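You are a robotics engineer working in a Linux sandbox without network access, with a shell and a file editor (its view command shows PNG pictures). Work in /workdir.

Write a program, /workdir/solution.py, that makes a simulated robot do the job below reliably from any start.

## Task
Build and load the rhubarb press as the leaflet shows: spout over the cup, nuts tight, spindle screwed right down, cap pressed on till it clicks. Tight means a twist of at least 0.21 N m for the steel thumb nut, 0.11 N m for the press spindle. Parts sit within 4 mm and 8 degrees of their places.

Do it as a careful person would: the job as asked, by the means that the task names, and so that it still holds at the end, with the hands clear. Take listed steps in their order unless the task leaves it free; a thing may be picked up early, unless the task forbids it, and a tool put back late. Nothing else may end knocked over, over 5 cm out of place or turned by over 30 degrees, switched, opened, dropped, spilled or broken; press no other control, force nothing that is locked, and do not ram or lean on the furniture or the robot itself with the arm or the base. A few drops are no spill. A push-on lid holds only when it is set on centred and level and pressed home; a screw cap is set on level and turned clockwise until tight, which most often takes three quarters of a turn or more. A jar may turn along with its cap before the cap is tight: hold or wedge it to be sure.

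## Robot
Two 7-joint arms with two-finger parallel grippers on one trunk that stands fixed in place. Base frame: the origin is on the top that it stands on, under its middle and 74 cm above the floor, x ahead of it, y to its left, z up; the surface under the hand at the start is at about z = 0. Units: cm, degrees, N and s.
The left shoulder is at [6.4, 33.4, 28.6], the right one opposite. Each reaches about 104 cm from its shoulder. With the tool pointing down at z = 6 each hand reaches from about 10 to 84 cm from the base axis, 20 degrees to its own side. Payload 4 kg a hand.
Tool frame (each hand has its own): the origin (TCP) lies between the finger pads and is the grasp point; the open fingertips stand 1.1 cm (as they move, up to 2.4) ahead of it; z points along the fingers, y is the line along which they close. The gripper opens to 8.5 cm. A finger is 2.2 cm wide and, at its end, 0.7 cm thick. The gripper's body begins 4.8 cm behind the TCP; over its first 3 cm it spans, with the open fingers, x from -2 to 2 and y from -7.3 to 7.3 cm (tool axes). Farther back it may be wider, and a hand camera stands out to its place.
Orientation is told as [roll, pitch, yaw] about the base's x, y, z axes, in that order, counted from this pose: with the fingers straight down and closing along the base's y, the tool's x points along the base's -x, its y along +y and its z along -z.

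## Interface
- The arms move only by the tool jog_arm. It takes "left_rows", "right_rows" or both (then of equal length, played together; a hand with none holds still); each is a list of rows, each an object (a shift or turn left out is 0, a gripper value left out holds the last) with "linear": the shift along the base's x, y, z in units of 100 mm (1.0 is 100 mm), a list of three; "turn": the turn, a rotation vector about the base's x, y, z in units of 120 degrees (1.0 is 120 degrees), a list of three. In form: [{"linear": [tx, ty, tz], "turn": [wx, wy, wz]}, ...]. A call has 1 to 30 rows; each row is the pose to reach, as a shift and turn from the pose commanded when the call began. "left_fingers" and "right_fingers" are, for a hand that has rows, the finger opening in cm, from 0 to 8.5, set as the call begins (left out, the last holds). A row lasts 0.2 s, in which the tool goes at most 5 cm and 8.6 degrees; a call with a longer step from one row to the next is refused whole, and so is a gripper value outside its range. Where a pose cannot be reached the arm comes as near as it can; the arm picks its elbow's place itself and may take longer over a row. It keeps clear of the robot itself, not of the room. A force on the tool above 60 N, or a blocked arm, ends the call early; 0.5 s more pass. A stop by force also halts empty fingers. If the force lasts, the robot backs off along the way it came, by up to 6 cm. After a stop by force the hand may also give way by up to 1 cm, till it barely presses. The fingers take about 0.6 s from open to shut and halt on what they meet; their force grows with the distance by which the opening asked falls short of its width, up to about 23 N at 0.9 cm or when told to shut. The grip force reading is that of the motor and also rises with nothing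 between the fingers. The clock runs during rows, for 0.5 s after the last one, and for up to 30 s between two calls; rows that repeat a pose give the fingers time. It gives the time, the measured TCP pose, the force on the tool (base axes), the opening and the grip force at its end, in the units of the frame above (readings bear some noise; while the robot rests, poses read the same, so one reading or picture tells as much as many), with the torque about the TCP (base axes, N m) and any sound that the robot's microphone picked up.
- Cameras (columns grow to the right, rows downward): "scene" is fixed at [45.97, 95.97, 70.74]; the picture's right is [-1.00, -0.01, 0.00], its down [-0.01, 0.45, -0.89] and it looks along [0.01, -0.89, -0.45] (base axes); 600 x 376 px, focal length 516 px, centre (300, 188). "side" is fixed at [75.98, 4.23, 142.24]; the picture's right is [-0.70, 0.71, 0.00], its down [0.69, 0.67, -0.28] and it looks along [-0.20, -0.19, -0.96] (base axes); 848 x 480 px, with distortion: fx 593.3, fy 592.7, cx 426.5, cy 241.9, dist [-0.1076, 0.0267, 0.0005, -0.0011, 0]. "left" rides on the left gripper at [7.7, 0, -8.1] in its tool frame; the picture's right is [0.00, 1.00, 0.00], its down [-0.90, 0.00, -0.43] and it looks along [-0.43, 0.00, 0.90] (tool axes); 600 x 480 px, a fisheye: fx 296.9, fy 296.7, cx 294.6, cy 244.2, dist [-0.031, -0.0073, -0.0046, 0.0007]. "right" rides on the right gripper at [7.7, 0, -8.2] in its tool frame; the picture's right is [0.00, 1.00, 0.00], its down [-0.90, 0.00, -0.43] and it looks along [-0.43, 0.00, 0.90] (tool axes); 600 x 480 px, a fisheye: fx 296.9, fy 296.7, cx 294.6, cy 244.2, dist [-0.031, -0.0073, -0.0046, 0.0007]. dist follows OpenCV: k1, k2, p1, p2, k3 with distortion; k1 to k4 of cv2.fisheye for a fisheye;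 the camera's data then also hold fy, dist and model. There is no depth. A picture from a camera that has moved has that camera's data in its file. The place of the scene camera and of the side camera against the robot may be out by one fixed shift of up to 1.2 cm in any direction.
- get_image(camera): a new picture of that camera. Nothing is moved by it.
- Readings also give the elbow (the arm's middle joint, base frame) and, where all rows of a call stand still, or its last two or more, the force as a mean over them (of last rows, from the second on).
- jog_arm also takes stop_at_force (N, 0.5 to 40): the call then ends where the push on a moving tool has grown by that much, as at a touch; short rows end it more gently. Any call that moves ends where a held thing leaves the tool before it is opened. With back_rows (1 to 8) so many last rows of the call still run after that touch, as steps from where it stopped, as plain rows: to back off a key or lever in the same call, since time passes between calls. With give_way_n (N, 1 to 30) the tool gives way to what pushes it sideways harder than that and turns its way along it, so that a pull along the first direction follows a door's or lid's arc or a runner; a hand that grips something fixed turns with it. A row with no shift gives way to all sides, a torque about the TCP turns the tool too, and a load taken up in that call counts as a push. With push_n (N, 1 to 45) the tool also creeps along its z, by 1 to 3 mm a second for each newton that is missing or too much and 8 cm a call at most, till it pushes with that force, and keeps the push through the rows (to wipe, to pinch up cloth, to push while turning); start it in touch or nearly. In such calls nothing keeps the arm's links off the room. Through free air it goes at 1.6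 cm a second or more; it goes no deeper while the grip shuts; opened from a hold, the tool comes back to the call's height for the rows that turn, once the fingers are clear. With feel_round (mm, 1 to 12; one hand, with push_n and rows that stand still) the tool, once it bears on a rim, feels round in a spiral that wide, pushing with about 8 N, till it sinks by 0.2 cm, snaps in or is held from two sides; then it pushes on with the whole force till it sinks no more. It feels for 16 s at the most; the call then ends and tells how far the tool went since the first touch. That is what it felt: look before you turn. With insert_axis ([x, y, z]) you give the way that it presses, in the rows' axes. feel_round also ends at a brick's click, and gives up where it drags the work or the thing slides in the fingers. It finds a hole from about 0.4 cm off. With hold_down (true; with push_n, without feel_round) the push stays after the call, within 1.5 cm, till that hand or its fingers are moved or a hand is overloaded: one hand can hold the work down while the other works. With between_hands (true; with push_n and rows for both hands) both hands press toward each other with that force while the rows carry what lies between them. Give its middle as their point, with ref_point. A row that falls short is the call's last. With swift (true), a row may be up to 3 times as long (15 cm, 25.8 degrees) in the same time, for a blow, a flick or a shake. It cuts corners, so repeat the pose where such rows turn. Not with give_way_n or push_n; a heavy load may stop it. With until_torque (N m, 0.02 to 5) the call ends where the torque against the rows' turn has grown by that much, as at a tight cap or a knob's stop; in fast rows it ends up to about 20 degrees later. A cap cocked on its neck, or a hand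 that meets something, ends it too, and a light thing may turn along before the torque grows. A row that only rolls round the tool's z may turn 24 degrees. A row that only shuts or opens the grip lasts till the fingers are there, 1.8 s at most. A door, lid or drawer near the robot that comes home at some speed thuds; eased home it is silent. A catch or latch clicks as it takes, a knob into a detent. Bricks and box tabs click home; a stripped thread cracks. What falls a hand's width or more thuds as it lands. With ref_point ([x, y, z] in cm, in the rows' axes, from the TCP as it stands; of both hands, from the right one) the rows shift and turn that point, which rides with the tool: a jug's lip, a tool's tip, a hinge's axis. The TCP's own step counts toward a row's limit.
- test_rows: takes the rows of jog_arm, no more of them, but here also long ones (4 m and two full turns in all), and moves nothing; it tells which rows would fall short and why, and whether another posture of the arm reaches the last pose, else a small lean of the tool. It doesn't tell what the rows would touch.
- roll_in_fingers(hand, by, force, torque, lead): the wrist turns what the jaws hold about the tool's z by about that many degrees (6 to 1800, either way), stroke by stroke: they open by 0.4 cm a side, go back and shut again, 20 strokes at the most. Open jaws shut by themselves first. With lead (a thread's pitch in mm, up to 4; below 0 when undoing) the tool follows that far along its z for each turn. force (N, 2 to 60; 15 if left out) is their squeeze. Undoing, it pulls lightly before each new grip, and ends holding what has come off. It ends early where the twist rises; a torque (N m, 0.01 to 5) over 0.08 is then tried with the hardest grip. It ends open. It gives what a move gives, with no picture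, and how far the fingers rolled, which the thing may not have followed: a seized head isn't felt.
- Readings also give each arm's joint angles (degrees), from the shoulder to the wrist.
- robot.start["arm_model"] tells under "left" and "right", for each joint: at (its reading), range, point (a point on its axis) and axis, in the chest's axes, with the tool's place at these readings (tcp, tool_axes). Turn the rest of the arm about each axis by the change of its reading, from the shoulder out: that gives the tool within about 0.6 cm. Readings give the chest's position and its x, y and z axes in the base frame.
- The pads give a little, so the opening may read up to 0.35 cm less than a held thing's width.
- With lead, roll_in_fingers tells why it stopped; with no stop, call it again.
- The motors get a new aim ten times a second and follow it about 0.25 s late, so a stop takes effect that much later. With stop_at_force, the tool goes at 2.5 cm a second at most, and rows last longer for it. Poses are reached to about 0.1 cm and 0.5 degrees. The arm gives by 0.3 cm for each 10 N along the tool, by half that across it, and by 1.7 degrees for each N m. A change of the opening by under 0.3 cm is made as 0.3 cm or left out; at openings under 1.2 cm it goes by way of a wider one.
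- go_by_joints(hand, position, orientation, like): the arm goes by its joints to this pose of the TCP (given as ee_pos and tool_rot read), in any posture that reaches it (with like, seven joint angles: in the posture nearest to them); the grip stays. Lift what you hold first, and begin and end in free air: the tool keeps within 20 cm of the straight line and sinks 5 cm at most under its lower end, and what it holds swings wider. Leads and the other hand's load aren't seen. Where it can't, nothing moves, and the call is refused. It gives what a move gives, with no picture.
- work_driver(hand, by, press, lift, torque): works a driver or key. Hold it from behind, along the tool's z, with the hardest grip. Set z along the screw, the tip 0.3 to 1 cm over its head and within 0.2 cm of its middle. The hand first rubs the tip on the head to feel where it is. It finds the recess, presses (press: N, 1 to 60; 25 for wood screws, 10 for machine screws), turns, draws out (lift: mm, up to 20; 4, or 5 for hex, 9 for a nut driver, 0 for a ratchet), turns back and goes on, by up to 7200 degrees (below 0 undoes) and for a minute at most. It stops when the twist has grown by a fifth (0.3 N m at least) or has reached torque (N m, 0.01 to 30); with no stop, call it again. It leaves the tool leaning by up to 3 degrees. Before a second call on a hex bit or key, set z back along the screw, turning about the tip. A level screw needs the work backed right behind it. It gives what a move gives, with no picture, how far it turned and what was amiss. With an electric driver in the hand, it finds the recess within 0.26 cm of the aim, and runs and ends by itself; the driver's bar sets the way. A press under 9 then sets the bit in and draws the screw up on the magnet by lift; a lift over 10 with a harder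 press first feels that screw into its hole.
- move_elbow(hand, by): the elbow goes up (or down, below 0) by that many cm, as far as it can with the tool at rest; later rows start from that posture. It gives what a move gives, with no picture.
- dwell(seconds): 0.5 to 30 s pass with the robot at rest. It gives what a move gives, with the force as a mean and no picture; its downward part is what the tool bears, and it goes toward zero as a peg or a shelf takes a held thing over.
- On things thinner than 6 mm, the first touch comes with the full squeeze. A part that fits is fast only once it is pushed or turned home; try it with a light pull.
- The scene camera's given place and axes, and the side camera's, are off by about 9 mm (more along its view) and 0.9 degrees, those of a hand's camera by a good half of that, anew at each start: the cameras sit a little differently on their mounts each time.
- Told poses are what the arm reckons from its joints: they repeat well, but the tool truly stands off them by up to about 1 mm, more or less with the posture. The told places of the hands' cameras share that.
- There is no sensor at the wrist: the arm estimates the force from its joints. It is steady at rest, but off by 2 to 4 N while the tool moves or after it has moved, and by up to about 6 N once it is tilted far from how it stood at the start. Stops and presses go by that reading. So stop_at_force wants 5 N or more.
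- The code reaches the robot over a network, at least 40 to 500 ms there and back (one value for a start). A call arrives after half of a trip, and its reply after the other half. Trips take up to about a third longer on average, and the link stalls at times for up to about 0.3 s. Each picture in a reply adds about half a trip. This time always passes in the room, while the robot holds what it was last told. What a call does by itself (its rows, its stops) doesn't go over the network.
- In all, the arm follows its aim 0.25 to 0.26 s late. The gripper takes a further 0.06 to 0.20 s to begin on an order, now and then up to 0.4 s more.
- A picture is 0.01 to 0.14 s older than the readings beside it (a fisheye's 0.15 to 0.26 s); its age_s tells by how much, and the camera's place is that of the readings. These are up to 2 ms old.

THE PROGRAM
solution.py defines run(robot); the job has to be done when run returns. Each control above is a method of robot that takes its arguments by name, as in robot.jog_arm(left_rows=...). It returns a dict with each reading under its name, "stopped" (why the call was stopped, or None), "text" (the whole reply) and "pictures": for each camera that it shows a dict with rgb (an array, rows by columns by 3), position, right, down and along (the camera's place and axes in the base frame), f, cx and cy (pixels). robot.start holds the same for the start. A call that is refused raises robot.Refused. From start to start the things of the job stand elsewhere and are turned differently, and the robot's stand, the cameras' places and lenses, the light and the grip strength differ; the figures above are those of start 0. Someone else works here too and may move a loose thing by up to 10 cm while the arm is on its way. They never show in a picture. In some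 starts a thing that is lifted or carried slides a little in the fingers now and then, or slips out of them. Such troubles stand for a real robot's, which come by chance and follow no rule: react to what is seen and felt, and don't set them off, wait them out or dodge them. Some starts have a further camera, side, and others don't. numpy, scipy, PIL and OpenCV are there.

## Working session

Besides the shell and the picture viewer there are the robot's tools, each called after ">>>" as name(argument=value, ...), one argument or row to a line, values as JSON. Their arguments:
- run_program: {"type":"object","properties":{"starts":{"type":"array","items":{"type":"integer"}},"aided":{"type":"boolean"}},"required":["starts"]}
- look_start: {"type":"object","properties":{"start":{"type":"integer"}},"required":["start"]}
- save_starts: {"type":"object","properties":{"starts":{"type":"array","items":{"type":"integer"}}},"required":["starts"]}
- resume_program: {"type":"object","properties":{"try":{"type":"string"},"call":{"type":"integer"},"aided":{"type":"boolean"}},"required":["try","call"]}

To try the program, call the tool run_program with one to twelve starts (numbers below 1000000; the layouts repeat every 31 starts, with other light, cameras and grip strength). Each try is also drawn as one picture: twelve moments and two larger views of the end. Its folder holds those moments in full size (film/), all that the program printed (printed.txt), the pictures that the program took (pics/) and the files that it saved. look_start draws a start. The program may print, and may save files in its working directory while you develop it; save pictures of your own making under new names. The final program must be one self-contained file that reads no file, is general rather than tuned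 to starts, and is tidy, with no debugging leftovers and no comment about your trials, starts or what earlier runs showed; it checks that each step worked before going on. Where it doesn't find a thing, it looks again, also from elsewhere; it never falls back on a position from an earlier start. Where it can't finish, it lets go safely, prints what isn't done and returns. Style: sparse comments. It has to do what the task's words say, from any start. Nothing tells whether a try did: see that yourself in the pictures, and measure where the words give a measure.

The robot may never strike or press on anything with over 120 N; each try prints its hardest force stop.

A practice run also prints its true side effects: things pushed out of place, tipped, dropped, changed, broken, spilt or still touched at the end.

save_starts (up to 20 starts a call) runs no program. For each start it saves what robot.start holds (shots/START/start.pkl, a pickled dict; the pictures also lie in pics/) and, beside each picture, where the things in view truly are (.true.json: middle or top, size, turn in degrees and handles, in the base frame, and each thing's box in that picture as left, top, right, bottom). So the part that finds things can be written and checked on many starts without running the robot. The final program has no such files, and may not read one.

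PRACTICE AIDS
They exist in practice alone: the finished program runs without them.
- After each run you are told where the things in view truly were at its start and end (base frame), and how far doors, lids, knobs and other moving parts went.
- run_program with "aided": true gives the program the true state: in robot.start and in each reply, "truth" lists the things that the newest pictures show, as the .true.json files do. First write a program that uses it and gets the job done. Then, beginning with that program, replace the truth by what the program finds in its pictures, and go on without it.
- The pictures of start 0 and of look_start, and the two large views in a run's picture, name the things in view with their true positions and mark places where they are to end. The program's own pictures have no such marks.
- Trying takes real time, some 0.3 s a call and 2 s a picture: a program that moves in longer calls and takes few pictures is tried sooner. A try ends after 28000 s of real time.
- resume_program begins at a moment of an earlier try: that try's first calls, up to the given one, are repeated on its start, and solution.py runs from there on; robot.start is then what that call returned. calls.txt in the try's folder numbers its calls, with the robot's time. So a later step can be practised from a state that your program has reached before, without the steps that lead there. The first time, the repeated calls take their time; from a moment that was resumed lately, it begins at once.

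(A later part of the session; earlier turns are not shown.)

```bash
cd /workdir && cat src/h_hand.py src/i_plan.py
```

```text
# ---------------------------------------------------------------- one arm at work

class Trouble(Exception):
    """A step did not go as it should."""


class Hand:
    """One arm with its gripper, its camera and what it holds."""

    def __init__(self, robot, side, world, readings):
        self.robot, self.side, self.world, self.reply = robot, side, world, readings
        self.arm = Arm(robot.start, side)
        self.aim = self.pose
        self.camera = inv(self.pose) @ View(robot.start["pictures"][side]).told
        self.mount, self.calibrated = np.eye(4), False
        self.load, self.hold, self.seat, self.held, self.chances = None, None, None, None, 0
        self.sounds = ""
        world.fixtures.append(Shape([tube(5.0, 0, 33, 0.0, *self.arm.shoulder[:2])]))

    def reading(self, name):
        return np.array(self.reply[f"{self.side}_{name}"])

    pose = property(lambda self: reading_frame(self.reply, self.side))
    joints = property(lambda self: self.reading("joint angles"))
    gap = property(lambda self: float(self.reading("finger_gap")))
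    force = property(lambda self: self.reading("contact_force"))

    def order(self, control, **arguments):
        self.reply.update(getattr(self.robot, control)(**arguments))
        self.sounds += "".join(line for line in self.reply["text"].splitlines() if line.startswith("heard"))
        if self.load is not None and not self.holding():
            self.aim = self.pose
            raise Trouble(f"the {self.load} slipped out of the fingers")
        return self.reply["stopped"]

    def holding(self):
        return self.load is not None and self.gap > self.held - min(0.6 * self.held, 0.7)

    def jog(self, poses, fingers=None, **options):
        rows = [{"linear": list((T[:3, 3] - self.aim[:3, 3]) / 10), "turn": list(turn_between(self.aim, T) / 120)} for T in poses]
        if fingers is not None:
            options[self.side + "_fingers"] = float(np.clip(fingers, 0, 8.5))
        stopped = self.order("jog_arm", **{self.side + "_rows": rows}, **options)
        strayed = np.linalg.norm(self.pose[:3, 3] - poses[-1][:3, 3]) > 0.5
        self.aim = self.pose if stopped or strayed or "push_n" in options or "give_way_n" in options else poses[-1]
        return stopped

    def slide(self, goal, step=2.5, **options):
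        """Goes straight to a pose; tells why it stopped short, if it did."""
        start = self.aim
        n = max(1, math.ceil(max(np.linalg.norm(goal[:3, 3] - start[:3, 3]) / step, np.linalg.norm(turn_between(start, goal)) / 6)))
        poses = [between(start, goal, (i + 1) / n) for i in range(n)]
        for first in range(0, n, 30):
            stopped = self.jog(poses[first:first + 30], **options)
            if stopped:
                return stopped
        return None

    def fingers(self, gap):
        self.jog([self.aim] * 3, gap)

    def press(self, force, **options):
        """Pushes straight down."""
        return self.jog([self.aim] * 5, push_n=force, insert_axis=[0, 0, -1], **options)

    def turn_about(self, point, degrees, force):
        """Turns anticlockwise about the upright through a point, pushing down the while."""
        n = math.ceil(abs(degrees) / 6)
        rows = [{"turn": [0, 0, degrees * (i + 1) / n / 120]} for i in range(n)]
        self.order("jog_arm", **{self.side + "_rows": rows}, ref_point=[*(point - self.aim[:3, 3])[:2], 0], push_n=force, insert_axis=[0, 0, -1])
        self.aim = self.pose

    def swing(self, q, goal=None):
        """Goes by the joints to a posture, in pieces that keep the tool near their chords."""
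        way = np.linspace(self.joints, q, 25)
        poses = self.arm.chain(way)[0]
        if goal is not None:
            poses[-1] = goal
        done = 0
        while done < 24:
            for end in range(24, done, -1):
                p = poses[done:end + 1, :3, 3]
                bow = np.linalg.norm(p - np.linspace(p[0], p[-1], len(p)), axis=1).max()
                if bow < 14 and p[:, 2].min() > min(p[0, 2], p[-1, 2]) - 3:
                    break
            angles = Rotation.from_matrix(poses[end, :3, :3] @ DOWN).as_euler("xyz", degrees=True)
            stopped = self.order("go_by_joints", hand=self.side, position=list(poses[end, :3, 3]), orientation=list(angles), like=list(way[end]))
            self.aim, done = self.pose if stopped else poses[end], end
            if stopped:
                raise Trouble("stopped on the way: " + stopped)

    def balls(self, gap=None):
        balls = hand_balls(self.gap if gap is None else gap)
        if self.load is None:
            return balls
        cloud = apply(self.seat, SHAPES[kind_of(self.load)].cloud)
        return np.vstack([balls, np.c_[cloud, np.zeros(len(cloud))]])

    def travel(self, q, goal=None):
        """Takes a clear way to a posture; tells whether there was one."""
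        for refusals in range(3):
            path = next(itertools.islice(plan_path(self.arm, self.world, self.balls(), self.joints, q), refusals * 3, None), None)
            if path is None:
                break
            with contextlib.suppress(self.robot.Refused):
                for via in path:
                    self.swing(via, goal if via is q else None)
                return True
        return False

    def reachable(self, ways, gap, most=12):
        """Those of some (cost, posture, ...) that a clear way leads to; like postures are tried only once."""
        tried = []
        for way in ways:
            if len(tried) < most and all(np.abs(way[1] - q).max() > 8 for q in tried):
                tried.append(way[1])
                if next(plan_path(self.arm, self.world, self.balls(gap), self.joints, way[1]), None):
                    yield way

    def shift(self, goal):
        """A short move that ends more exactly than a jog does."""
        q, reached = (v[0] for v in self.arm.refine([self.joints], goal[None]))
        with contextlib.suppress(self.robot.Refused):
            if reached and self.arm.slack(q) > 0.2 and np.abs(q - self.joints).max() < 20:
                return self.swing(q, goal)
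        self.slide(goal)

    def postures(self, poses, balls, give=0.0):
        """A posture for each pose, and what it costs; the cost is infinite where there is none."""
        q, cost = np.zeros((len(poses), 7)), np.full(len(poses), np.inf)
        for swivel in (0, 30, -30, 60, -60):
            left = np.flatnonzero(np.isinf(cost))
            if len(left):
                q[left], slack = self.arm.solve(poses[left], swivel)
                good = (slack > 0.6 - give / 2) & (link_clearance(self.arm, self.world, q[left], balls) > 1.2 - give)
                cost[left[good]] = abs(swivel) / 2 + 20 * np.maximum(1.2 - slack[good], 0)
        return q, cost

    def visit(self, poses, costs=0.0, roll=0):
        """Goes to the handiest of these poses that it can; gives its index, or None."""
        poses, balls = np.array(poses), self.balls()
        q, cost = self.postures(poses, balls)
        cost += costs + 0.2 * np.abs(q - self.joints).max(1) + self.arm.cramped(q, roll)
        cost[self.world.clearance(carry(poses, balls[:, :3]), balls[:, 3]) < 1.5] = np.inf
        for i in np.argsort(cost)[:5]:
            if np.isfinite(cost[i]) and self.travel(q[i], poses[i]):
                return i
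        return None

    def looking(self, at, yaw, pitch, distance):
        T = tool_frame((0, 0, 0), yaw, pitch)
        eye = T @ self.camera @ self.mount
        return shifted(T, at - distance * eye[:3, 2] - eye[:3, 3])

    def look(self):
        """A picture, taken once the arm has come to rest."""
        self.order("dwell", seconds=0.5)
        picture = self.robot.get_image(camera=self.side)["pictures"][self.side]
        return View(picture, self.mount, self.pose, round(self.gap, 2), {self.load: self.pose @ self.seat} if self.load else {})

    def park(self):
        """Folds the arm up over its own shoulder."""
        self.slide(raised(self.aim, np.clip(44 - self.aim[2, 3], 0, 10)))
        q, balls = self.joints, self.balls()
        folded = np.array([[q[0] + swing, -8, 0, 40, 0, 110, q[6]] for swing in (0, 25, -25, 50, -50, 75, -75)])
        if not any(self.travel(posture) for posture in folded[posture_clearance(self.arm, self.world, folded, balls) > 2]):
            raise Trouble(f"the {self.side} arm finds no way to fold up")
        joints = [*self.arm.chain(self.joints)[1][0, 1::2], self.pose[:3, 3]]
        points = np.vstack([np.linspace(a, b, 5) for a, b in zip(joints, joints[1:])])
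        self.world.parked[self.side] = Shape([Solid(frame(p), (6, 6, 6), 0.0) for p in points])


# ---------------------------------------------------------------- choosing grips

ROUND, QUARTERS = range(0, 360, 15), range(0, 360, 90)
PITCHES = (0, 10, -10, 20, -20, 32, -32, 45, -45, 58)
HOVER = 7.0


class Hold:
    """A way to hold a thing: the grip's height and radius from its axis, the least height of the
    fingertips, the width there and the opening to come in with; turns leave the thing the same."""

    def __init__(self, height, lowest, width, wide, turns=ROUND, radius=0.0):
        self.height, self.lowest, self.width, self.wide, self.turns, self.radius = height, lowest, width, wide, turns, radius
        self.parting = min(width + 0.9, 8.5)


HOLDS = {
    "cup": Hold(2.3, 1.0, 5.4, 7.2),
    "strainer": Hold(2.25, 1.2, 5.7, 7.4),
    "pan": Hold(1.4, 0.5, 0.3, 2.4, [0], radius=5.35),
    "basket": Hold(5.2, 4.0, 0.65, 2.4, np.arange(16) * 22.5, radius=4.02),
    "bag": Hold(0.95, 0.15, 5.4, 7.4, QUARTERS),
    "disc": Hold(0.55, 0.1, 5.8, 7.4),
    "plate": Hold(2.0, 1.25, 2.8, 4.4),
    "beam": Hold(1.0, 0.15, 3.4, 5.0, [0, 180]),
    "nut": Hold(1.05, 0.15, 2.85, 4.5),
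    "spindle": Hold(4.8, 4.3, 3.0, 4.5),
    "handle": Hold(0.7, 0.12, 2.2, 3.8, [0, 180]),
    "cap": Hold(0.9, 0.25, 2.2, 3.8),
}

# A lying spindle whose collar is hemmed in can be moved by its square, by its thread or end to end; an upturned plate by its rim.
SPARE_HOLDS = {
    "spindle": [Hold(6.8, 0.5, 0.96, 2.3), Hold(2.4, 0.12, 1.2, 2.4), Hold(0.8, 0.12, 1.2, 2.4), Hold(3.85, 0.1, 7.7, 8.5)],
    "plate": [Hold(0.5, 0.1, 7.1, 8.5)],
}


def holds_for(name, pose):
    return [HOLDS[kind_of(name)], *(SPARE_HOLDS.get(name, ()) if lean_of(pose) > 30 else ())]


def lying_grips(hold):
    """Tool poses in the lying spindle's frame, and what they cost; the camera is best placed behind the pin."""
    if hold.width > 7:
        return [(tool_frame((0, 0, hold.height), 0, -90) @ flat(0, 0, 0.35 - tip_lead(hold.width), roll), 50) for roll in (90, -90)]
    grips, height, spare = [], apply(LYING, UP * hold.height)[2], hold is not HOLDS["spindle"]
    for yaw, sign in ((0, -1), (180, 1)):
        for pitch in range(66 if spare else 24, 106, 6):
            depth = min(deepest(height - hold.lowest, pitch - lean_of(LYING)), 0.8) if spare else 0.8
            if depth > 0.25:
                tool = tool_frame((0, 0, hold.height), yaw, sign * pitch) @ flat(0, 0, depth - tip_lead(hold.width))
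                grips.append((tool, 0.8 * abs(pitch - 42) + 25 * (yaw == 0)))
    return grips


def righting_grips(hold, tilt, goal):
    """Tool poses in a round thing's frame that reach it both at its tilt and at another, and what they cost."""
    grips, wall = [], UP * np.linspace(hold.height - 0.45, hold.height + 0.45, 10)[:, None]
    for lean, yaw, aside, depth in itertools.product(range(-180, 181, 10), (0, 180), (-0.6, 0, 0.6), (0.3, 0.6, 0.9)):
        slant = max(abs(lean + tilt), abs(lean + goal))
        tool = frame(UP * hold.height, rot("y", lean)) @ tool_frame((0, 0, 0), yaw) @ flat(aside, 0, depth - tip_lead(hold.width))
        x, _, z = apply(inv(tool), wall).T
        covered = np.mean((np.abs(x) < 0.9) & (z < tip_lead(hold.width) - 0.15))
        if slant < 76 and covered > 0.55:
            grips.append((tool, 0.5 * slant + 60 * (1 - covered) + 5 * abs(aside) - 10 * depth))
    return grips


def deepest(room, pitch):
    """How far the fingertips may reach past a grip that has so much room under it."""
    return (room - 0.8 * abs(math.sin(math.radians(pitch)))) / math.cos(math.radians(pitch))


def standing_grips(kind, hold, plumb):
    """Tool poses in a thing's frame, and what they cost."""
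    grips = []
    for pitch in PITCHES:
        depth = min(deepest(hold.height - hold.lowest, pitch), 0.42 if kind == "bag" else 1.6)  # a bag let go from a deep grip tumbles
        if depth > 0.1 and abs(pitch) <= plumb:
            for around in range(-135, 136, 15) if kind == "pan" else [90] if kind == "basket" else [0]:
                for yaw in (0, 180) if hold.radius else [0]:
                    tool = tool_frame((0, hold.radius, hold.height), yaw, pitch) @ flat(0, 0, depth - tip_lead(hold.width))
                    grips.append((flat(0, 0, 0, around) @ tool, 0.8 * abs(pitch)))
    return grips


def rate_grips(hand, name, poses, grips, rise, gaps, give=0.0):
    """For each pose of a thing and each grip: the posture with the hand raised over it, and a cost; give eases the margins."""
    world, kind = hand.world, kind_of(name)
    tools = (poses[:, None] @ grips[None]).reshape(-1, 4, 4)
    balls = np.vstack([hand_balls(gap) for gap in gaps])
    body = balls[balls[:, 3] > 0.5]
    own = np.array([(SHAPES[kind].distance(apply(grip, body[:, :3])) - body[:, 3]).min() for grip in grips])
    points = carry(tools, balls[:, :3])
    room = np.where(((points[..., 2] - balls[:, 3]).min(1) > -give) & np.tile(own > 0.2 - 2 * give, len(poses)), 2.0, -1.0)
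    for dz in np.linspace(0, rise, 3 + int(rise / 1.6)):
        left = room > 0.1 - give
        room[left] = np.minimum(room[left], world.clearance(points[left] + UP * dz, balls[:, 3], [name], sunk=9, most=2))
    q, cost = np.zeros((len(tools), 7)), np.full(len(tools), np.inf)
    left = np.flatnonzero(room > 0.1 - give)
    if len(left):
        low, price = hand.postures(tools[left], balls, give)
        lifted = tools[left]
        lifted[:, 2, 3] += rise
        q[left], reached = hand.arm.refine(low, lifted)
        reached &= (hand.arm.slack(q[left]) > 0.4 - give / 2) & (q[left, 5] * low[:, 5] > 0)
        cost[left] = np.where(reached, price + 60 * np.maximum(1 - room[left], 0) ** 2, np.inf)
    return q.reshape(len(poses), len(grips), 7), cost.reshape(len(poses), len(grips))


def turned(pose, turns):
    return np.array([pose @ flat(0, 0, 0, turn) for turn in turns])
```

```bash
cd /workdir && cat src/j_eye.py src/g_world.py
```

```text
# ---------------------------------------------------------------- looking about

class Scout:
    """Moves a hand's camera about and keeps the world up to date."""

    def __init__(self, robot):
        self.robot, self.world = robot, World()
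        readings = dict(robot.start)
        self.hands = [Hand(robot, side, self.world, readings) for side in ("left", "right")]
        self.hand = self.main = None
        self.astray, self.doubts = {}, collections.Counter()

    def use(self, hand):
        if hand is not self.hand:
            for other in self.hands:
                if other is not hand and other.side not in self.world.parked:
                    other.park()
            self.world.parked.pop(hand.side, None)
            self.hand = hand

    def look_at(self, place, earlier=(), distance=43.0, pitches=(25, 10, -8)):
        """A list with one view from above a place, turned well away from the earlier ones, or with none."""
        hand = self.hand
        for choice in (pitches, (42, 58)):
            ways = [(yaw, pitch, distance + more) for yaw in ROUND for pitch in choice for more in (0, 6)
                    if all(abs(wrap(yaw - heading(-view.tool[:3, 0]))) >= 80 for view in earlier)]
            costs = np.array([16 * choice.index(pitch) + 3 * (far - distance) for _, pitch, far in ways])
            if ways and hand.visit([hand.looking(place, *way) for way in ways], costs) is not None:
                return [hand.look()]
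        return []

    def look_round(self, place, count, *how):
        views = []
        for _ in range(count):
            views += self.look_at(place, views, *how)
        return views

    def roll_round(self):
        """Views of the base from close above, between which only the wrist rolls."""
        hand, views = self.hand, []
        above = self.world.poses["base"][:3, 3] + 24 * UP
        if hand.visit([tool_frame(above, yaw) for yaw in ROUND]) is not None:
            q = hand.joints
            for roll in np.array([120, 0, -120]) * math.copysign(1, q[6]):
                if hand.travel(np.r_[q[:6], roll]):
                    views.append(hand.look())
        return views

    def calibrate(self, views, rolled=()):
        """Calibrates the camera in use; tells whether the views showed the base."""
        hand, views = self.hand, [*views, *rolled]
        hand.mount, base = calibrate(self.world, views, hand.camera, hand.mount, rolled)
        note("calibrated", len(views), np.r_[hand.mount[:3, 3], Rotation.from_matrix(hand.mount[:3, :3]).as_rotvec()], base is not None and base[:3, 3])
        hand.calibrated = True
        for view in views:
            view.pose = view.told @ hand.mount
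        if base is not None:
            self.world.put("base", base)
        return base is not None

    def find_base(self):
        """Finds the base, and calibrates the nearer arm's camera on it; gives the views taken."""
        world, start = self.world, self.robot.start
        views = [View(picture, tool=reading_frame(start, name) if name in ("left", "right") else None, gap=8.5)
                 for name, picture in start["pictures"].items()]
        places = red_places(world, views)[:3] + [np.array([x, y, 0.0]) for y in (-40, 40, 0) for x in (45, 70)]
        for _ in range(10):
            place = places.pop(0) if places else None
            if place is None:
                break
            self.use(min(self.hands, key=lambda hand: np.linalg.norm(hand.arm.shoulder - place)))
            world.poses.clear()
            views = self.look_at(place)
            found = Chart(world, views, place, 30, 0.4).search("base") if views else []
            if found and found[0][0] > 0.25:
                world.poses["base"] = found[0][1]
                for _ in range(2):
                    views += self.look_at(found[0][1][:3, 3], views)
                if len(views) > 1 and self.calibrate(views):
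                    return views
                places.insert(0, found[0][1][:3, 3])
        raise Trouble("the press base is not to be found")

    def take_stock(self, views):
        """Finds all that the views show; gives points spread over the bench."""
        world = self.world
        for view in views:
            view.pose = view.told @ self.hand.mount
        world.poses = {"base": world.poses["base"]}
        chart = Chart(world, views, world.poses["base"][:2, 3], 62, 0.3)
        top = chart.bench()[1]
        for name in NAMES:
            pose = find(world, chart, name, ndimage.binary_dilation(top, iterations=10))
            if pose is not None:
                world.poses[name] = pose
        chart.layers.clear()
        map_clutter(world, views, [hand.arm.shoulder for hand in self.hands])
        for hand in self.hands:
            hand.arm.low[1] = -40
        return chart.cells[::20, ::20][ndimage.binary_erosion(top, iterations=30)[::20, ::20]]

    def survey(self):
        """Finds every part, looking more closely wherever one is, or may be, far from all views."""
        world = self.world
        views = self.find_base()
        self.main = self.hand
        bench, tried = self.take_stock(views), [world.poses["base"][:3, 3]]
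        self.calibrate(views, self.roll_round())
        for _ in range(5):
            missing = [name for name in NAMES if name not in world.poses and name not in ("leaflet", "holder")]
            wanted = np.array([pose[:3, 3] for name, pose in world.poses.items() if name != "leaflet"]) * [1, 1, 0]
            wanted = wanted[distances(wanted, tried).min(1) > 19]
            if missing and not len(wanted):
                wanted = bench[(distances(bench, tried).min(1) > 17) & ~world.hidden(views[0], bench)]
            note("survey", len(views), "missing", missing, "wanted", len(wanted))
            if not len(wanted):
                break
            for _ in range(3):
                if len(wanted):
                    near = distances(wanted, wanted) < 17
                    group = near[np.argmax(near.sum(1) - 0.1 * distances(wanted, tried[:1])[:, 0])]
                    tried.append(wanted[group].mean(0))
                    views += self.look_at(tried[-1], (), 41)
                    wanted = wanted[~group]
            bench = self.take_stock(views)

    def check(self, name, views, least):
        """Whether a loose thing still stands where it was; None where the views can't tell."""
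        pose, fit = fit_resting(self.world, name, self.world.poses[name], views, (8, 5, 3, 2, 1.5))
        if max(sight.share for sight in fit.sights) < 0.3:
            return None
        note("check", name, fit.support, pose[:2, 3] - self.world.poses[name][:2, 3])
        if name == "cap" and hole_shows(reversed_cap(pose), views) > hole_shows(pose, views) + 15:
            return False
        there = bool(fit.support > max(least - 0.08 * self.doubts[name], 0.2))
        if there:
            self.world.put(name, pose)
        return there

    def look_closely(self, name, place):
        """Whether a part lies at a place; notes how."""
        world = self.world
        world.poses[name] = flat(*place[:2])
        views = self.look_round(np.r_[place[:2], 1.0], 3, 20, (-8, 5, 25))
        del world.poses[name]
        pose = likeliest_rest(world, name, place, views) if views else None
        if pose is not None:
            world.poses[name] = pose
        return name in world.poses

    def search(self, name, last, views=()):
        """Looks for a thing in ever wider circles round its last known pose."""
        world, views, tried, pose = self.world, list(views), [], None
        place = middle_of(name, last)
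        skip = [name, *world.built] if name == "base" else [name]
        for count, distance, half in ((0, 0, 12), (1, 32, 16), (2, 36, 24), (3, 46, 45)):
            views += self.look_round(place * [1, 1, 0], count, distance)
            if not views:
                continue
            chart = Chart(world, views, place, half, 0.25, skip)
            pose = find(world, chart, name)
            note("search", name, len(views), pose is not None and middle_of(name, pose)[:2] - place[:2])
            in_holder = name == "spindle" and pose is not None and not on_its_side(pose)
            if kind_of(name) in HOLDS and not in_holder:
                for spot in [*([] if pose is None else [middle_of(name, pose)]), *chart.blots(name)]:
                    if all(np.linalg.norm((spot - other)[:2]) > 1.5 for other in tried):
                        tried.append(spot)
                        if self.look_closely(name, spot):
                            return
            if pose is not None and (in_holder or kind_of(name) not in TILTS):
                break
        if pose is None:
            raise Trouble(f"the {name} is not to be found")
        world.put(name, pose)
# ---------------------------------------------------------------- the room and paths through it

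TALLEST, GRAIN = 27.0, 0.75


def kind_of(name):
    return name.rstrip("0123456789")


def depth_within(sides, points):
    """How far points lie within a convex outline, given as rows of a normal and an offset."""
    return -(points[..., :2] @ sides[:, :2].T + sides[:, 2]).max(-1)


class World:
    """Where things are, and how much room there is among them."""

    def __init__(self):
        self.poses = {}
        self.fixtures = [Shape([tube(4.8, 0, 6), box(8.5, 3.8, 4, 14, x=-2.5), box(5, 2.3, 12, 100, x=-3)])]
        self.parked, self.built = {}, []
        self.gaps, self.corner = None, None
        self.walls = self.edges = np.array([[0, 0, -1e3]])
        self.free = np.zeros((0, 4))

    def put(self, name, pose):
        """Notes where a thing is; what is built on the base goes along with it."""
        for rider in self.built if name == "base" else ():
            self.poses[rider] = pose @ inv(self.poses["base"]) @ self.poses[rider]
        self.poses[name] = pose

    def clutter(self, points):
        """Distance to whatever is not part of the job."""
        if self.gaps is None:
            return points[..., 2] - TALLEST
        x, y, z = np.moveaxis((points - self.corner) / GRAIN, -1, 0)
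        return ndimage.map_coordinates(self.gaps, [y, x, z], order=1, mode="nearest")

    def things(self, skip=(), also=()):
        return [(SHAPES[kind_of(name)], pose) for name, pose in [*self.poses.items(), *also] if name not in skip]

    def clearance(self, points, radii, skip=(), sunk=0.0, most=4.0):
        """Least distance to anything, for each row of balls."""
        room = np.minimum(points[..., 2] + sunk, most + radii)
        room = np.minimum(room, self.clutter(points))
        room = np.minimum(room, depth_within(self.walls, points))
        for shape, pose in self.things(skip) + [(shape, np.eye(4)) for shape in [*self.fixtures, *self.parked.values()]]:
            near = np.linalg.norm(points - apply(pose, shape.middle), axis=-1) < shape.reach + most + radii
            if near.any():
                local = apply(inv(pose), points[near])
                room[near] = np.minimum(room[near], shape.distance(local))
        return (room - radii).min(-1)

    def hidden(self, view, points, skip=(), grow=0.08):
        """Which points the fingers or other things hide from a view."""
        eye, hidden = view.pose[:3, 3], np.zeros(len(points), bool)
        rays = unit(points - eye)
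        fingers = [] if view.tool is None else [(finger_shape(view.gap), view.tool)]
        for shape, pose in self.things(skip, view.load.items()) + fingers:
            toward = apply(pose, shape.middle) - eye
            near = toward @ toward - (rays @ toward) ** 2 < (shape.reach + 2 * grow) ** 2
            if near.any():
                back = inv(pose)
                hidden[near] |= shape.hides(apply(back, eye), apply(back, points[near] - 3 * grow * rays[near]), grow)
        return hidden


def carry(poses, points):
    return np.einsum("nij,mj->nmi", poses[:, :3, :3], points) + poses[:, None, :3, 3]


def link_clearance(arm, world, q, balls):
    """Room between the arm's links and the things or its own hand."""
    tools, joints, _ = arm.chain(q)
    t = np.linspace(0, 1, 7)[None, :, None]
    upper, fore = (joints[:, i:i + 1] + t * (joints[:, i + 2:i + 3] - joints[:, i:i + 1]) for i in (1, 3))
    links = np.hstack([upper[:, 3:], fore])
    bulky = balls[balls[:, 3] > 0.8]
    own = np.linalg.norm(carry(tools, bulky[:, :3])[:, :, None] - upper[:, None, :5], axis=-1) - bulky[:, 3:] - 5.0
    return np.minimum(world.clearance(links, np.full(links.shape[1], 5.0)), own.min((1, 2)))


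def posture_clearance(arm, world, q, balls):
    return np.minimum(world.clearance(carry(arm.chain(q)[0], balls[:, :3]), balls[:, 3]), link_clearance(arm, world, q, balls))


def plan_path(arm, world, balls, start, goal, margin=2.0):
    """Clear ways from one posture to another, as lists of postures, the cheapest first."""
    room, known = functools.partial(posture_clearance, arm, world, balls=balls), {}

    def clear(a, b):
        key = (a.tobytes(), b.tobytes())
        if key not in known:
            ends = arm.chain([a, b])[0]
            n = 3 + int(np.abs(a - b).max() / 6 + np.linalg.norm(ends[0, :3, 3] - ends[1, :3, 3]) / 1.5)
            r = room(np.linspace(a, b, n))
            wanted = np.full(n, margin)
            for end, posture in ((0, start), (-1, goal)):
                if (a, b)[end] is posture:
                    wanted = np.minimum(wanted, r[end] - 0.1 + 0.4 * np.abs(np.linspace(0, 1, n) + end) * margin)
            known[key] = bool((r >= wanted).all())
        return known[key]

    def above(q):
        T = arm.chain(q)[0][0]
        w = T[:3, 3] - arm.wrist * T[:3, 2] - arm.shoulder
        inward = unit([w[0], w[1], 0]) * np.clip((50 - math.hypot(w[0], w[1])) / 30, -0.7, 0.7)
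        lifts = [(dz, pull) for dz in (3, 7, 12, 18, 26) for pull in (0, 1)]
        goals = np.array([shifted(T, dz * (UP + pull * inward)) for dz, pull in lifts])
        found, ok = arm.refine(np.tile(q, (len(goals), 1)), goals, np.array([1, 1, 0, 1, 1, 1, 1.0]), 15)
        ok &= (arm.slack(found) > 0.3) & (np.abs(found - q).max(1) < 70)
        return [(0, q)] + [(dz + pull, f) for (dz, pull), f, good in zip(lifts, found, ok) if good]

    ends = []
    for (_, a), (_, b) in sorted(itertools.product(above(start), above(goal)), key=lambda ab: ab[0][0] + ab[1][0]):
        if (a is start or clear(start, a)) and (b is goal or clear(b, goal)):
            ends.append((a, b))
            if clear(a, b):
                yield [q for q in (a, b) if q is not start and q is not goal] + [goal]
    random = np.random.default_rng(0)
    for a, b in ends[::max(len(ends) // 12, 1)]:
        detours = a + random.random((40, 1)) * (b - a) + random.normal(size=(40, 7)) * [15, 10, 5, 15, 5, 15, 60]
        for via in detours[(room(detours) > margin) & (arm.slack(detours) > 0.5)][:12]:
            if clear(a, via) and clear(via, b):
                yield [q for q in (a, via, b) if q is not start and q is not goal] + [goal]


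def map_walls(world, bench, shoulders):
    """Walls may rise wherever the bench ends, but not where the leaflet's reader would stand."""
    inside = [bench[:, :2], *(ring(20, 0)[:, :2] + shoulder[:2] for shoulder in shoulders)]
    for name, pose in world.poses.items():
        if name == "leaflet":
            front = pose[:2, 1] * np.sign(pose[:2, 1] @ (world.poses["base"] - pose)[:2, 3])
            inside.append(bench[:, :2] + 35 * front)
        else:
            inside.append(ring(12, 0)[:, :2] + pose[:2, 3])
    corners = cv2.approxPolyDP(cv2.convexHull(np.float32(np.vstack(inside))), 1.5, True)
    world.walls, world.edges = ConvexHull(corners[:, 0]).equations, ConvexHull(bench[:, :2]).equations


def map_clutter(world, views, shoulders):
    """Bounds the height of whatever else stands about, and notes where the bench is bare."""
    chart = Chart(world, views, world.poses["base"][:2, 3], 72, GRAIN)
    top = chart.bench()[1]
    map_walls(world, chart.cells[top], shoulders)

    def sees_bench(points):
        seen, bare = np.zeros((2, len(points)), bool)
        for view in views:
            pixels = view.project(points)
            shown = view.inside(pixels) & ~world.hidden(view, points, grow=0.5)
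            seen |= shown
            bare |= shown & (likeness(view.sample(pixels, view.tones), "bench") > 0.5)
        return seen, bare

    seen, bare = np.zeros((2, *top.shape), bool)
    seen[top], bare[top] = sees_bench(chart.cells[top])
    known = np.zeros(top.shape, np.uint8)
    for name, pose in world.poses.items():
        cv2.fillConvexPoly(known, np.int32(np.round((footprint(name, pose) - chart.cells[0, 0, :2]) / chart.step)), 1)
    known = ndimage.binary_dilation(known, iterations=2)
    for shape in world.fixtures:
        known |= shape.distance(chart.cells.reshape(-1, 3) + 5 * UP).reshape(top.shape) < 4
    other = ndimage.binary_opening(ndimage.binary_erosion(top, iterations=2) & seen & ~bare & ~known, np.ones((2, 2)))
    heights = np.interp(ndimage.distance_transform_edt(~top) * chart.step, [8, 9, 30, 31], [0, 6, 6, TALLEST])
    for z in np.arange(0.5, TALLEST, 1.5):
        heights[other] = z + 1.5
        if other.any():
            other[other] = ~sees_bench(chart.cells[other] + UP * (z + 1.5))[1]
    levels = np.arange(0, 36, chart.step)
    world.gaps = np.float32(ndimage.distance_transform_edt(heights[..., None] <= levels) * chart.step - 0.6)
    world.corner = chart.cells[0, 0]
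    room = ndimage.distance_transform_edt(top & (heights == 0) & (bare | known)) * chart.step
    world.free = np.dstack([chart.cells, room])[::4, ::4].reshape(-1, 4)
```

```bash
cd /workdir && ls runs | tail -12; cat dev/log.sh dev/fl.sh dev/fall.py
```

```text
054_start121
054_start128
054_start135
055_start114
056_start33
056_start40
056_start47
056_start54
057_start33
057_start36
057_start47
057_start54
#!/bin/bash
# log.sh run [exclude-regex] [from-line]
grep -v -E "${2:-check|anchor|jog_arm -> $}" /workdir/runs/$1/log.txt | sed -E 's/ +/ /g; s/-0\.( |\])/0\1/g; s/([ \[-])0\.([0-9])/\1.\2/g; s/ 0\. / 0 /g;s/ 0\. / 0 /g; s/stopped in row/row/; s/ \((right|left) hand\)//' | tail -n +${3:-1} | cut -c1-${4:-160}
#!/bin/bash
grep -E "DROP|FOUND|OK|FAILED|TROUBLE|EXC|stage|drag" /workdir/runs/$1/log.txt | grep -v "dropped$" | sed 's/^\[[0-9]*|/[/' | awk '{k=$0; sub(/^[^ ]* /,"",k); if(k!=p) print; p=k}' | cut -c1-130
def true_of(job,name):
    m=middle_of(name,job.world.poses[name]) if name in job.world.poses else middle_of(name,job.astray.get(name,np.eye(4)))
    ts=[t for t in DEV['truth'] if KIND.get(t['name'])==kind_of(name)]
    if not ts: return 'unseen'
    t=min(ts,key=lambda t:np.linalg.norm(np.array(t['centre'])-m))
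    return f"true {t['centre']} t{t['tilt']} err {np.array(t['centre'])-m} est t{lean_of(job.world.poses[name]):.0f}" if name in job.world.poses else f"true {t['centre']} t{t['tilt']}"
_search=Scout.search
def search(s,name,*a):
    try: _search(s,name,*a)
    finally: note('FOUND',name,true_of(s,name))
Scout.search=search
def sabotage(job,name,rng):
    W,h=job.world,job.hand; kind=kind_of(name); B=W.poses['base']
    for _ in range(30):
        mode=MODE[0]
        a=rng.uniform(0,2*np.pi); d=np.array([np.cos(a),np.sin(a),0])
        if mode=='on':
            o=rng.choice([n for n in W.poses if n not in(name,'base','leaflet','holder') and kind_of(n) in('bag','disc','plate','beam','handle','pan','strainer')])
            p=middle_of(o,W.poses[o])*[1,1,0]+d*(min(SHAPES[kind_of(o)].reach,5)*.55+SHAPES[kind].reach*.35); top=5
        elif mode=='foot': o='base'; p=apply(B,[rng.choice([-1,1])*rng.uniform(6,10),rng.uniform(5,7),0]); top=12
        else: o=''; p=next(job.free_spots(name,B[:3,3])); top=5
        if depth_within(W.edges,p)<14: continue
        tilt=rng.uniform(0,20)
        goals=[frame(p+UP*(top+rng.uniform(2,6)),rot('z',y)@rot('y',tilt*s)@rot('z',y2))@frame(-SHAPES[kind].middle)@inv(h.seat) for y in range(0,360,45) for s in(1,-1) for y2 in ((0,180) if not h.hold.radius else (0,90,180,270))]
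        if h.visit(goals,rng.random(len(goals))*60) is not None:
            job.astray[name],h.load=h.pose@h.seat,None; h.fingers(h.gap+1.5); note('DROP',name,mode,o,round(tilt)); return
    raise Trouble('no drop')
@guarded
def run(robot):
    job=begin(robot,RESUME); rng=np.random.default_rng(int(abs(robot.start['left_ee_pos'][0])*100))
    if not RESUME: job.survey(); mark('survey')
    W=job.world
    for name,MODE[0] in ORDER:
        if name.startswith('@'): continue
        place=PLACES[name]; dropped=False
        for job.setbacks in range(9):
            try:
                if job.setbacks: job.recover()
                if name not in W.poses and job.hand.load!=name: job.search(name,W.poses['base'])
                if MODE[0]=='flip' and not dropped:
                    flip(job,name); dropped=True; raise Trouble('dropped')
                job.fetch(name,place)
                if not dropped:
                    sabotage(job,name,rng); dropped=True; mark('drop'); raise Trouble('dropped')
                job.put_aside(); job.hand.look(); note('OK',name,job.setbacks,true_of(job,name)); break
            except (Trouble,robot.Refused) as t: note('TROUBLE',name,t)
        else:
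            note('FAILED',name); job.astray.pop(name,None); job.back_off()
            if job.hand.load: job.put_aside()
    job.withdraw()
def flip(job,name):
    kind=kind_of(name); W=job.world; hold=holds_for(name,frame(axes=rot('y',90)))[-1]
    for tilt in (104,100,96):
        for s in job.stages(name):
            stage=Place(flat(*s.rest[:2,3])@resting(kind,tilt),ROUND,on_base=False,drop=.3)
            way=job.plan(name,hold,stage)
            if way:
                job.take(name,hold,way); job.set_down(stage); job.astray[name]=W.poses.pop(name); note('DROP',name,'flip',tilt); mark('drop'); return
    raise Trouble('no flip')
MODE=[0]
ORDER=[('disc','flip'),('plate','flip'),('bag1','foot'),('nut1','foot'),('cap','foot'),('handle','foot')]
```

```bash
cd /workdir && grep -n -E "drag|no hand" runs/057_start36/log.txt | head; n=$(grep -n "no hand can get" runs/057_start36/log.txt | head -1 | cut -d: -f1); sed -n "$((n-25)),$((n+20))p" runs/057_start36/log.txt | cut -c1-200
```

```text
216:[564|p129] TROUBLE cap no hand can get hold of the cap
[476|p107] lowered 0.01 [ 1.6  1.3 -0.9]
[480|p108] OK nut1 2 true [33.8, 6.7, 0.8] t0 err [ 0.04 -0.12 -0.  ] est t0
[480|p108] ways cap (1, 0)
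[484|p109] check cap 0.75 [0.07 0.04]
[484|p109] check cup 0.83 [-0.25  0.06]
[484|p109] check holder 0.87 [-0.15  0.09]
[484|p109] check disc 0.82 [0.19 0.03]
[484|p109] check nut1 0.77 [ 0.1  -0.01]
[487|p109] gripped cap 2.16 [ 3.5 -1.4  0.8]
[489|p110]#27 seat cap 0.62 [-0.02  0.02 -0.   -0.    0.    0.  ]
[489|p110] inland cap 10.07 20.03
[494|p110] jog_arm -> heard: thud
[494|p110] DROP cap foot base 18
[494|p110] MARK drop 915 s
[494|p110] TROUBLE cap dropped
[498|p111] search cap 1 False
[508|p114] rests cap 0.53 [10, 12, 9] free 0.51 19 171.36 0.05 [ 47.07 -50.61   0.97]
[519|p117] rests cap 0.45 [8, 7, 6] free 0.52 20 34.86 -0.04 [ 53.12 -61.34   1.28]
[528|p120] rests cap 0.50 [1, 15, -3] free 0.53 20 86.26 -0.03 [ 56.32 -61.32   1.04]
[534|p122] search cap 3 False
[543|p125] search cap 6 [ 35.07 -23.47]
[546|p126] rests cap 0.44 [2, 0, 1] free 0.57 -497 18.64 -0.49 [ 87.63 -69.84   0.68]
[546|p126] FOUND cap true [52.3, -46.2, 1.9] t0 err [-35.31  23.68   1.02] est t0
[546|p126] ways cap None
[558|p129] calibrated 3 [-0.15  0.08 -0.19  0.17  0.23  0.21] [ 51.69 -38.11   0.  ]
[564|p129] TROUBLE cap no hand can get hold of the cap
[564|p129] FOUND cap true [52.3, -46.2, 1.9] t0 err [-35.31  23.68   1.02] est t0
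[564|p129] TROUBLE cap the cap is not to be found
[564|p129] FOUND cap true [52.3, -46.2, 1.9] t0 err [-35.31  23.68   1.02] est t0
[564|p129] TROUBLE cap the cap is not to be found
[564|p129] FOUND cap true [52.3, -46.2, 1.9] t0 err [-35.31  23.68   1.02] est t0
[564|p129] TROUBLE cap the cap is not to be found
[564|p129] FOUND cap true [52.3, -46.2, 1.9] t0 err [-35.31  23.68   1.02] est t0
[564|p129] TROUBLE cap the cap is not to be found
[564|p129] FOUND cap true [52.3, -46.2, 1.9] t0 err [-35.31  23.68   1.02] est t0
[564|p129] TROUBLE cap the cap is not to be found
[564|p129] FOUND cap true [52.3, -46.2, 1.9] t0 err [-35.31  23.68   1.02] est t0
[564|p129] TROUBLE cap the cap is not to be found
[564|p129] FOUND cap true [52.3, -46.2, 1.9] t0 err [-35.31  23.68   1.02] est t0
[564|p129] TROUBLE cap the cap is not to be found
[564|p129] FAILED cap
[566|p129] ways handle (24, 20)
[571|p130] check handle 0.81 [ 0.01 -0.08]
[571|p130] check nut2 0.68 [-0.08 -0.07]
[574|p130] gripped handle 2.20 [ 1.  -0.5  2.8]
[576|p131]#28 seat handle 0.74 [-0.    0.01  0.    0.    0.01  0.05]
```

```bash
cd /workdir && for s in 33 54; do echo == $s; dev/fl.sh 057_start$s | tail -22; done
```

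```text
== 33
[p167] OK plate 2 true [38.6, -83.0, 1.4] t0 err [ 0.07 -0.06  0.  ] est t0
[p169] DROP bag1 foot base 9
[p173] FOUND bag1 true [43.1, -45.0, 1.8] t154 err [ 0.   -0.02  0.06] est t26
[p177] OK bag1 1 unseen
[p179] DROP nut1 foot base 4
[p183] FOUND nut1 unseen
[p183] stage right nut1 1.05 [ 55.73 -64.94] 77.40 50.00 180.00 90.00
[p185] TROUBLE nut1 no way leads to the nut1's place
[p190] FOUND nut1 unseen
[p190] stage right nut1 1.05 [22.73 16.06] 50.57 40.00 180.00 90.00
[p192] TROUBLE nut1 the nut1 slipped out of the fingers
[p196] FOUND nut1 unseen
[p196] stage right nut1 1.05 [16.73 16.06] 66.93 50.00 180.00 90.00
[p198] TROUBLE nut1 the nut1 slipped out of the fingers
[p210] FOUND nut1 unseen
[p214] OK nut1 5 unseen
[p216] DROP cap foot base 6
[p220] FOUND cap unseen
[p224] OK cap 1 unseen
[p226] DROP handle foot base 16
[p230] FOUND handle unseen
[p234] OK handle 1 unseen
== 54
[p81] OK nut1 1 true [47.9, -26.4, 0.8] t0 err [-0.07 -0.07  0.  ] est t0
[p83] DROP cap foot base 4
[p98] FOUND cap true [23.8, -53.4, 1.9] t0
[p98] TROUBLE cap the cap is not to be found
[p113] FOUND cap true [23.8, -53.4, 1.9] t0
[p113] TROUBLE cap the cap is not to be found
[p128] FOUND cap true [23.8, -53.4, 1.9] t0
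[p128] TROUBLE cap the cap is not to be found
[p143] FOUND cap true [23.8, -53.4, 1.9] t0
[p143] TROUBLE cap the cap is not to be found
[p158] FOUND cap true [23.8, -53.4, 1.9] t0
[p158] TROUBLE cap the cap is not to be found
[p173] FOUND cap true [23.8, -53.4, 1.9] t0
[p173] TROUBLE cap the cap is not to be found
[p188] FOUND cap true [23.8, -53.4, 1.9] t0
[p188] TROUBLE cap the cap is not to be found
[p203] FOUND cap true [23.8, -53.4, 1.9] t0
[p203] TROUBLE cap the cap is not to be found
[p203] FAILED cap
[p205] DROP handle foot base 11
[p209] FOUND handle true [19.0, -67.8, 0.7] t180 err [-0.05 -0.02  0.05] est t0
[p213] OK handle 1 unseen
```

```bash
cd /workdir && dev/fl.sh 057_start47 | head -50; cat runs/057_start47/printed.txt | tail -5; ls runs/057_start47; cat dev/z_dev.py dev/full.py
```

```text
[p14] DROP disc flip 104
[p18] FOUND disc true [25.5, 8.5, 0.5] t180 err [-0.01 -0.03  0.05] est t180
[p18] stage right disc 0.55 [15.09 16.75] 55.69 20.00 180.00 90.00
[p20] TROUBLE disc no way leads to the disc's place
[p25] FOUND disc true [24.5, 10.8, 0.5] t180 err [-0.02  0.01  0.05] est t180
[p25] stage right disc 0.55 [12.09 16.75] 57.45 20.00 180.00 90.00
[p33] FOUND disc true [11.7, 16.9, 2.9] t90 err [ 0.01 -0.02  0.02] est t90
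[p33] stage right disc 0.55 [24.54 10.75] 78.75 30.00 90.00 0.00
[p40] FOUND disc true [24.5, 10.8, 0.5] t0 err [-0.06  0.03  0.05] est t0
[p44] OK disc 2 true [21.6, 13.8, 0.5] t0 err [0.06 0.05 0.05] est t0
[p47] DROP plate flip 104
[p51] FOUND plate true [10.2, 16.8, 1.9] t140 err [ 0.02 -0.06 -0.08] est t140
[p51] stage right plate 0.50 [14.64  1.75] -7.09 0.00 140.00 140.00
[p58] FOUND plate true [15.2, 0.8, 1.9] t140 err [ 0.05 -0.03  0.09] est t139
[p58] stage right plate 0.50 [ 5.66 13.75] 28.54 49.12 139.12 39.12
[p60] TROUBLE plate no way leads to the plate's place
[p60] TROUBLE plate there is no room to put the plate down
[p60] FAILED plate
[p60] EXC Trouble('there is no room to put the plate down') put_aside:1856 < run:2352 < run:2293
EXC Trouble('there is no room to put the plate down') put_aside:1856 < run:2352 < run:2293
calls.txt
film
film.png
fit001.jpg
fit002.jpg
fit003.jpg
fit004.jpg
fit005.jpg
fit006.jpg
fit007.jpg
fit008.jpg
fit009.jpg
fit010.jpg
fit011.jpg
fit012.jpg
fit013.jpg
fit014.jpg
fit015.jpg
log.txt
pics
printed.txt
solution.py
start.pkl
state215.pkl
state37.pkl
state59.pkl
views.pkl
import pickle, traceback, time, sys, os
np.set_printoptions(precision=2, suppress=True, linewidth=200)
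DEV = dict(calls=0, n=0, job=None, log=[], truth={}, t0=time.time())
RESUME = REDO = None
KIND={'press base':'base','juice cup':'cup','juice strainer':'strainer','juice pan':'pan','press basket':'basket','rhubarb pulp bag':'bag','drain disc':'disc','press plate':'plate','press beam':'beam','press handle':'handle','steel thumb nut':'nut','press spindle':'spindle','spindle cap':'cap'}
def fmt(a):
    if isinstance(a,(float,np.floating)): return f'{a:.2f}'
    if isinstance(a,np.ndarray) and a.ndim==0: return fmt(a.item())
    if isinstance(a,np.ndarray) and a.shape==(6,): return str(np.r_[a[:3],np.degrees(a[3:])])
    return str(a)
def note(*a, dev=None):
    tag=''
    if dev is not None:
        view,fit=dev; s=fit.sights[0]; DEV['n']+=1; tag=f"#{DEV['n']}"
        im=(255*(view.rgb/255)**.7).astype(np.uint8); im=cv2.resize(im,None,fx=2,fy=2,interpolation=cv2.INTER_CUBIC)
        for s in fit.sights:
          if s.view is view and len(s.points):
            for q,m,k in zip(s.pixels(fit.x)*2+.5,s.misses(fit.x),s.contrast):
                cv2.circle(im,(int(round(q[0])),int(round(q[1]))),1,(0,255,255) if abs(m)<.7 and k>.02 else (255,255,0) if k>.02 else (255,0,255),-1)
        cv2.imwrite(f"fit{DEV['n']:03d}.jpg",im[:,:,::-1])
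    with open('log.txt','a') as f: print(f"[{DEV['calls']}|p{len(DEV['log'])}]{tag}",*map(fmt,a),file=f)
def state(job):
    w=job.world
    d=dict(world={k:v for k,v in w.__dict__.items() if k not in('fixtures','parked')},parked={k:[s.pose for s in v.solids] for k,v in w.parked.items()},
      hands=[{k:v for k,v in h.__dict__.items() if k not in('robot','world','arm','reply','hold')} for h in job.hands],hand=job.hand.side,
      job={k:v for k,v in job.__dict__.items() if k not in('robot','world','hands','hand','main')},main=job.main.side)
    return copy.deepcopy(d)
def restore(job,d):
    job.world.__dict__.update(d['world']); job.__dict__.update(d['job'])
    job.world.parked={k:Shape([Solid(p,(6,6,6),0.0) for p in v]) for k,v in d['parked'].items()}
    for h,v in zip(job.hands,d['hands']): h.__dict__.update(v); h.arm.low[1]=-40
    job.main=[h for h in job.hands if h.side==d.get('main',d['hand'])][0]
    job.hand=[h for h in job.hands if h.side==d['hand']][0]
def mark(tag):
    note('MARK',tag,round(time.time()-DEV['t0']),'s')
    d=state(DEV['job']); d['reply']=dict(DEV['job'].hand.reply); d['reply'].pop('pictures',None)
    if d['world']['gaps'] is not None: d['world']['gaps']=np.float16(d['world']['gaps'])
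    pickle.dump(d,open(f"state{DEV['calls']}.pkl",'wb'))
class Proxy:
    def __init__(s,robot): s.robot=robot; s.start=robot.start; s.Refused=robot.Refused
    def __getattr__(s,name):
        def call(**k):
            DEV['calls']+=1
            try: r=getattr(s.robot,name)(**k)
            except s.Refused as e: DEV['calls']-=1; note('refused',name,e); raise
            if name=='get_image':
                j=DEV['job']; h=j.hand
                if 'truth' in r: DEV['truth']=r['truth']
                DEV['log'].append(dict(pic={a:b for a,b in r['pictures'][k['camera']].items()},tool=h.pose,gap=h.gap,mount=h.mount,load=h.load,seat=h.seat,poses=dict(j.world.poses),built=list(j.world.built),truth=r.get('truth'),call=DEV['calls']))
            elif r.get('stopped') or name in('roll_in_fingers',) or 'push_n' in k or any(w in r['text'].lower() for w in('sound','heard','click','thud')):
                note(name,'->',' | '.join(l for l in r['text'].split('\n') if not l.startswith(('left_','right_','chest','clock','left j','right j'))).replace('; the commanded pose now lies on the row\'s line, as far along as the tool got','').replace('the force on the tool changed by as much as was asked','force'))
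            return r
        return call
def begin(robot,resume=None):
    p=Proxy(robot)
    if resume:
        run_,call=resume
        d=pickle.load(open(f'/workdir/runs/{run_}/state{call}.pkl','rb')); d['world']['gaps']=np.float32(d['world']['gaps'])
        p.start=pickle.load(open(f'/workdir/runs/{run_}/start.pkl','rb')); DEV['calls']=call
    pickle.dump(p.start,open('start.pkl','wb')); DEV['t0']=time.time()
    job=DEV['job']=Job(p)
    if resume: restore(job,d); job.hand.reply.update(d['reply'])
    return job
def guarded(f):
    def run(robot):
        try: f(robot)
        except Exception as e:
            tb=traceback.extract_tb(sys.exc_info()[2]); msg=f'EXC {e!r} '+' < '.join(f'{t.name}:{t.lineno}' for t in tb[::-1][:6]); print(msg); note(msg)
        pickle.dump(DEV['log'],open('views.pkl','wb'))
    return run

def truth(job,*kinds):
    job.hand.look(); B=inv(job.world.poses['base'])
    note('TRUTH',*[f"{KIND.get(t['name'])}{apply(B,t['centre'])} y{wrap(t['yaw']-yaw_of(inv(B))):.0f} t{t['tilt']}" for t in DEV['truth'] if KIND.get(t['name']) in kinds])
@guarded
def run(robot):
    job=begin(robot,RESUME); left=[n for n in PLACES if n not in job.world.built or n==REDO]
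    try:
        if not RESUME: job.survey(); mark('survey')
        while left:
            job.fit(left[0]); mark(left.pop(0))
    except (Trouble, robot.Refused) as t: print(t); note('GAVE UP',t)
    job.withdraw()
    print("not done: " + ", ".join(left) if left else "the press is built and loaded")
```

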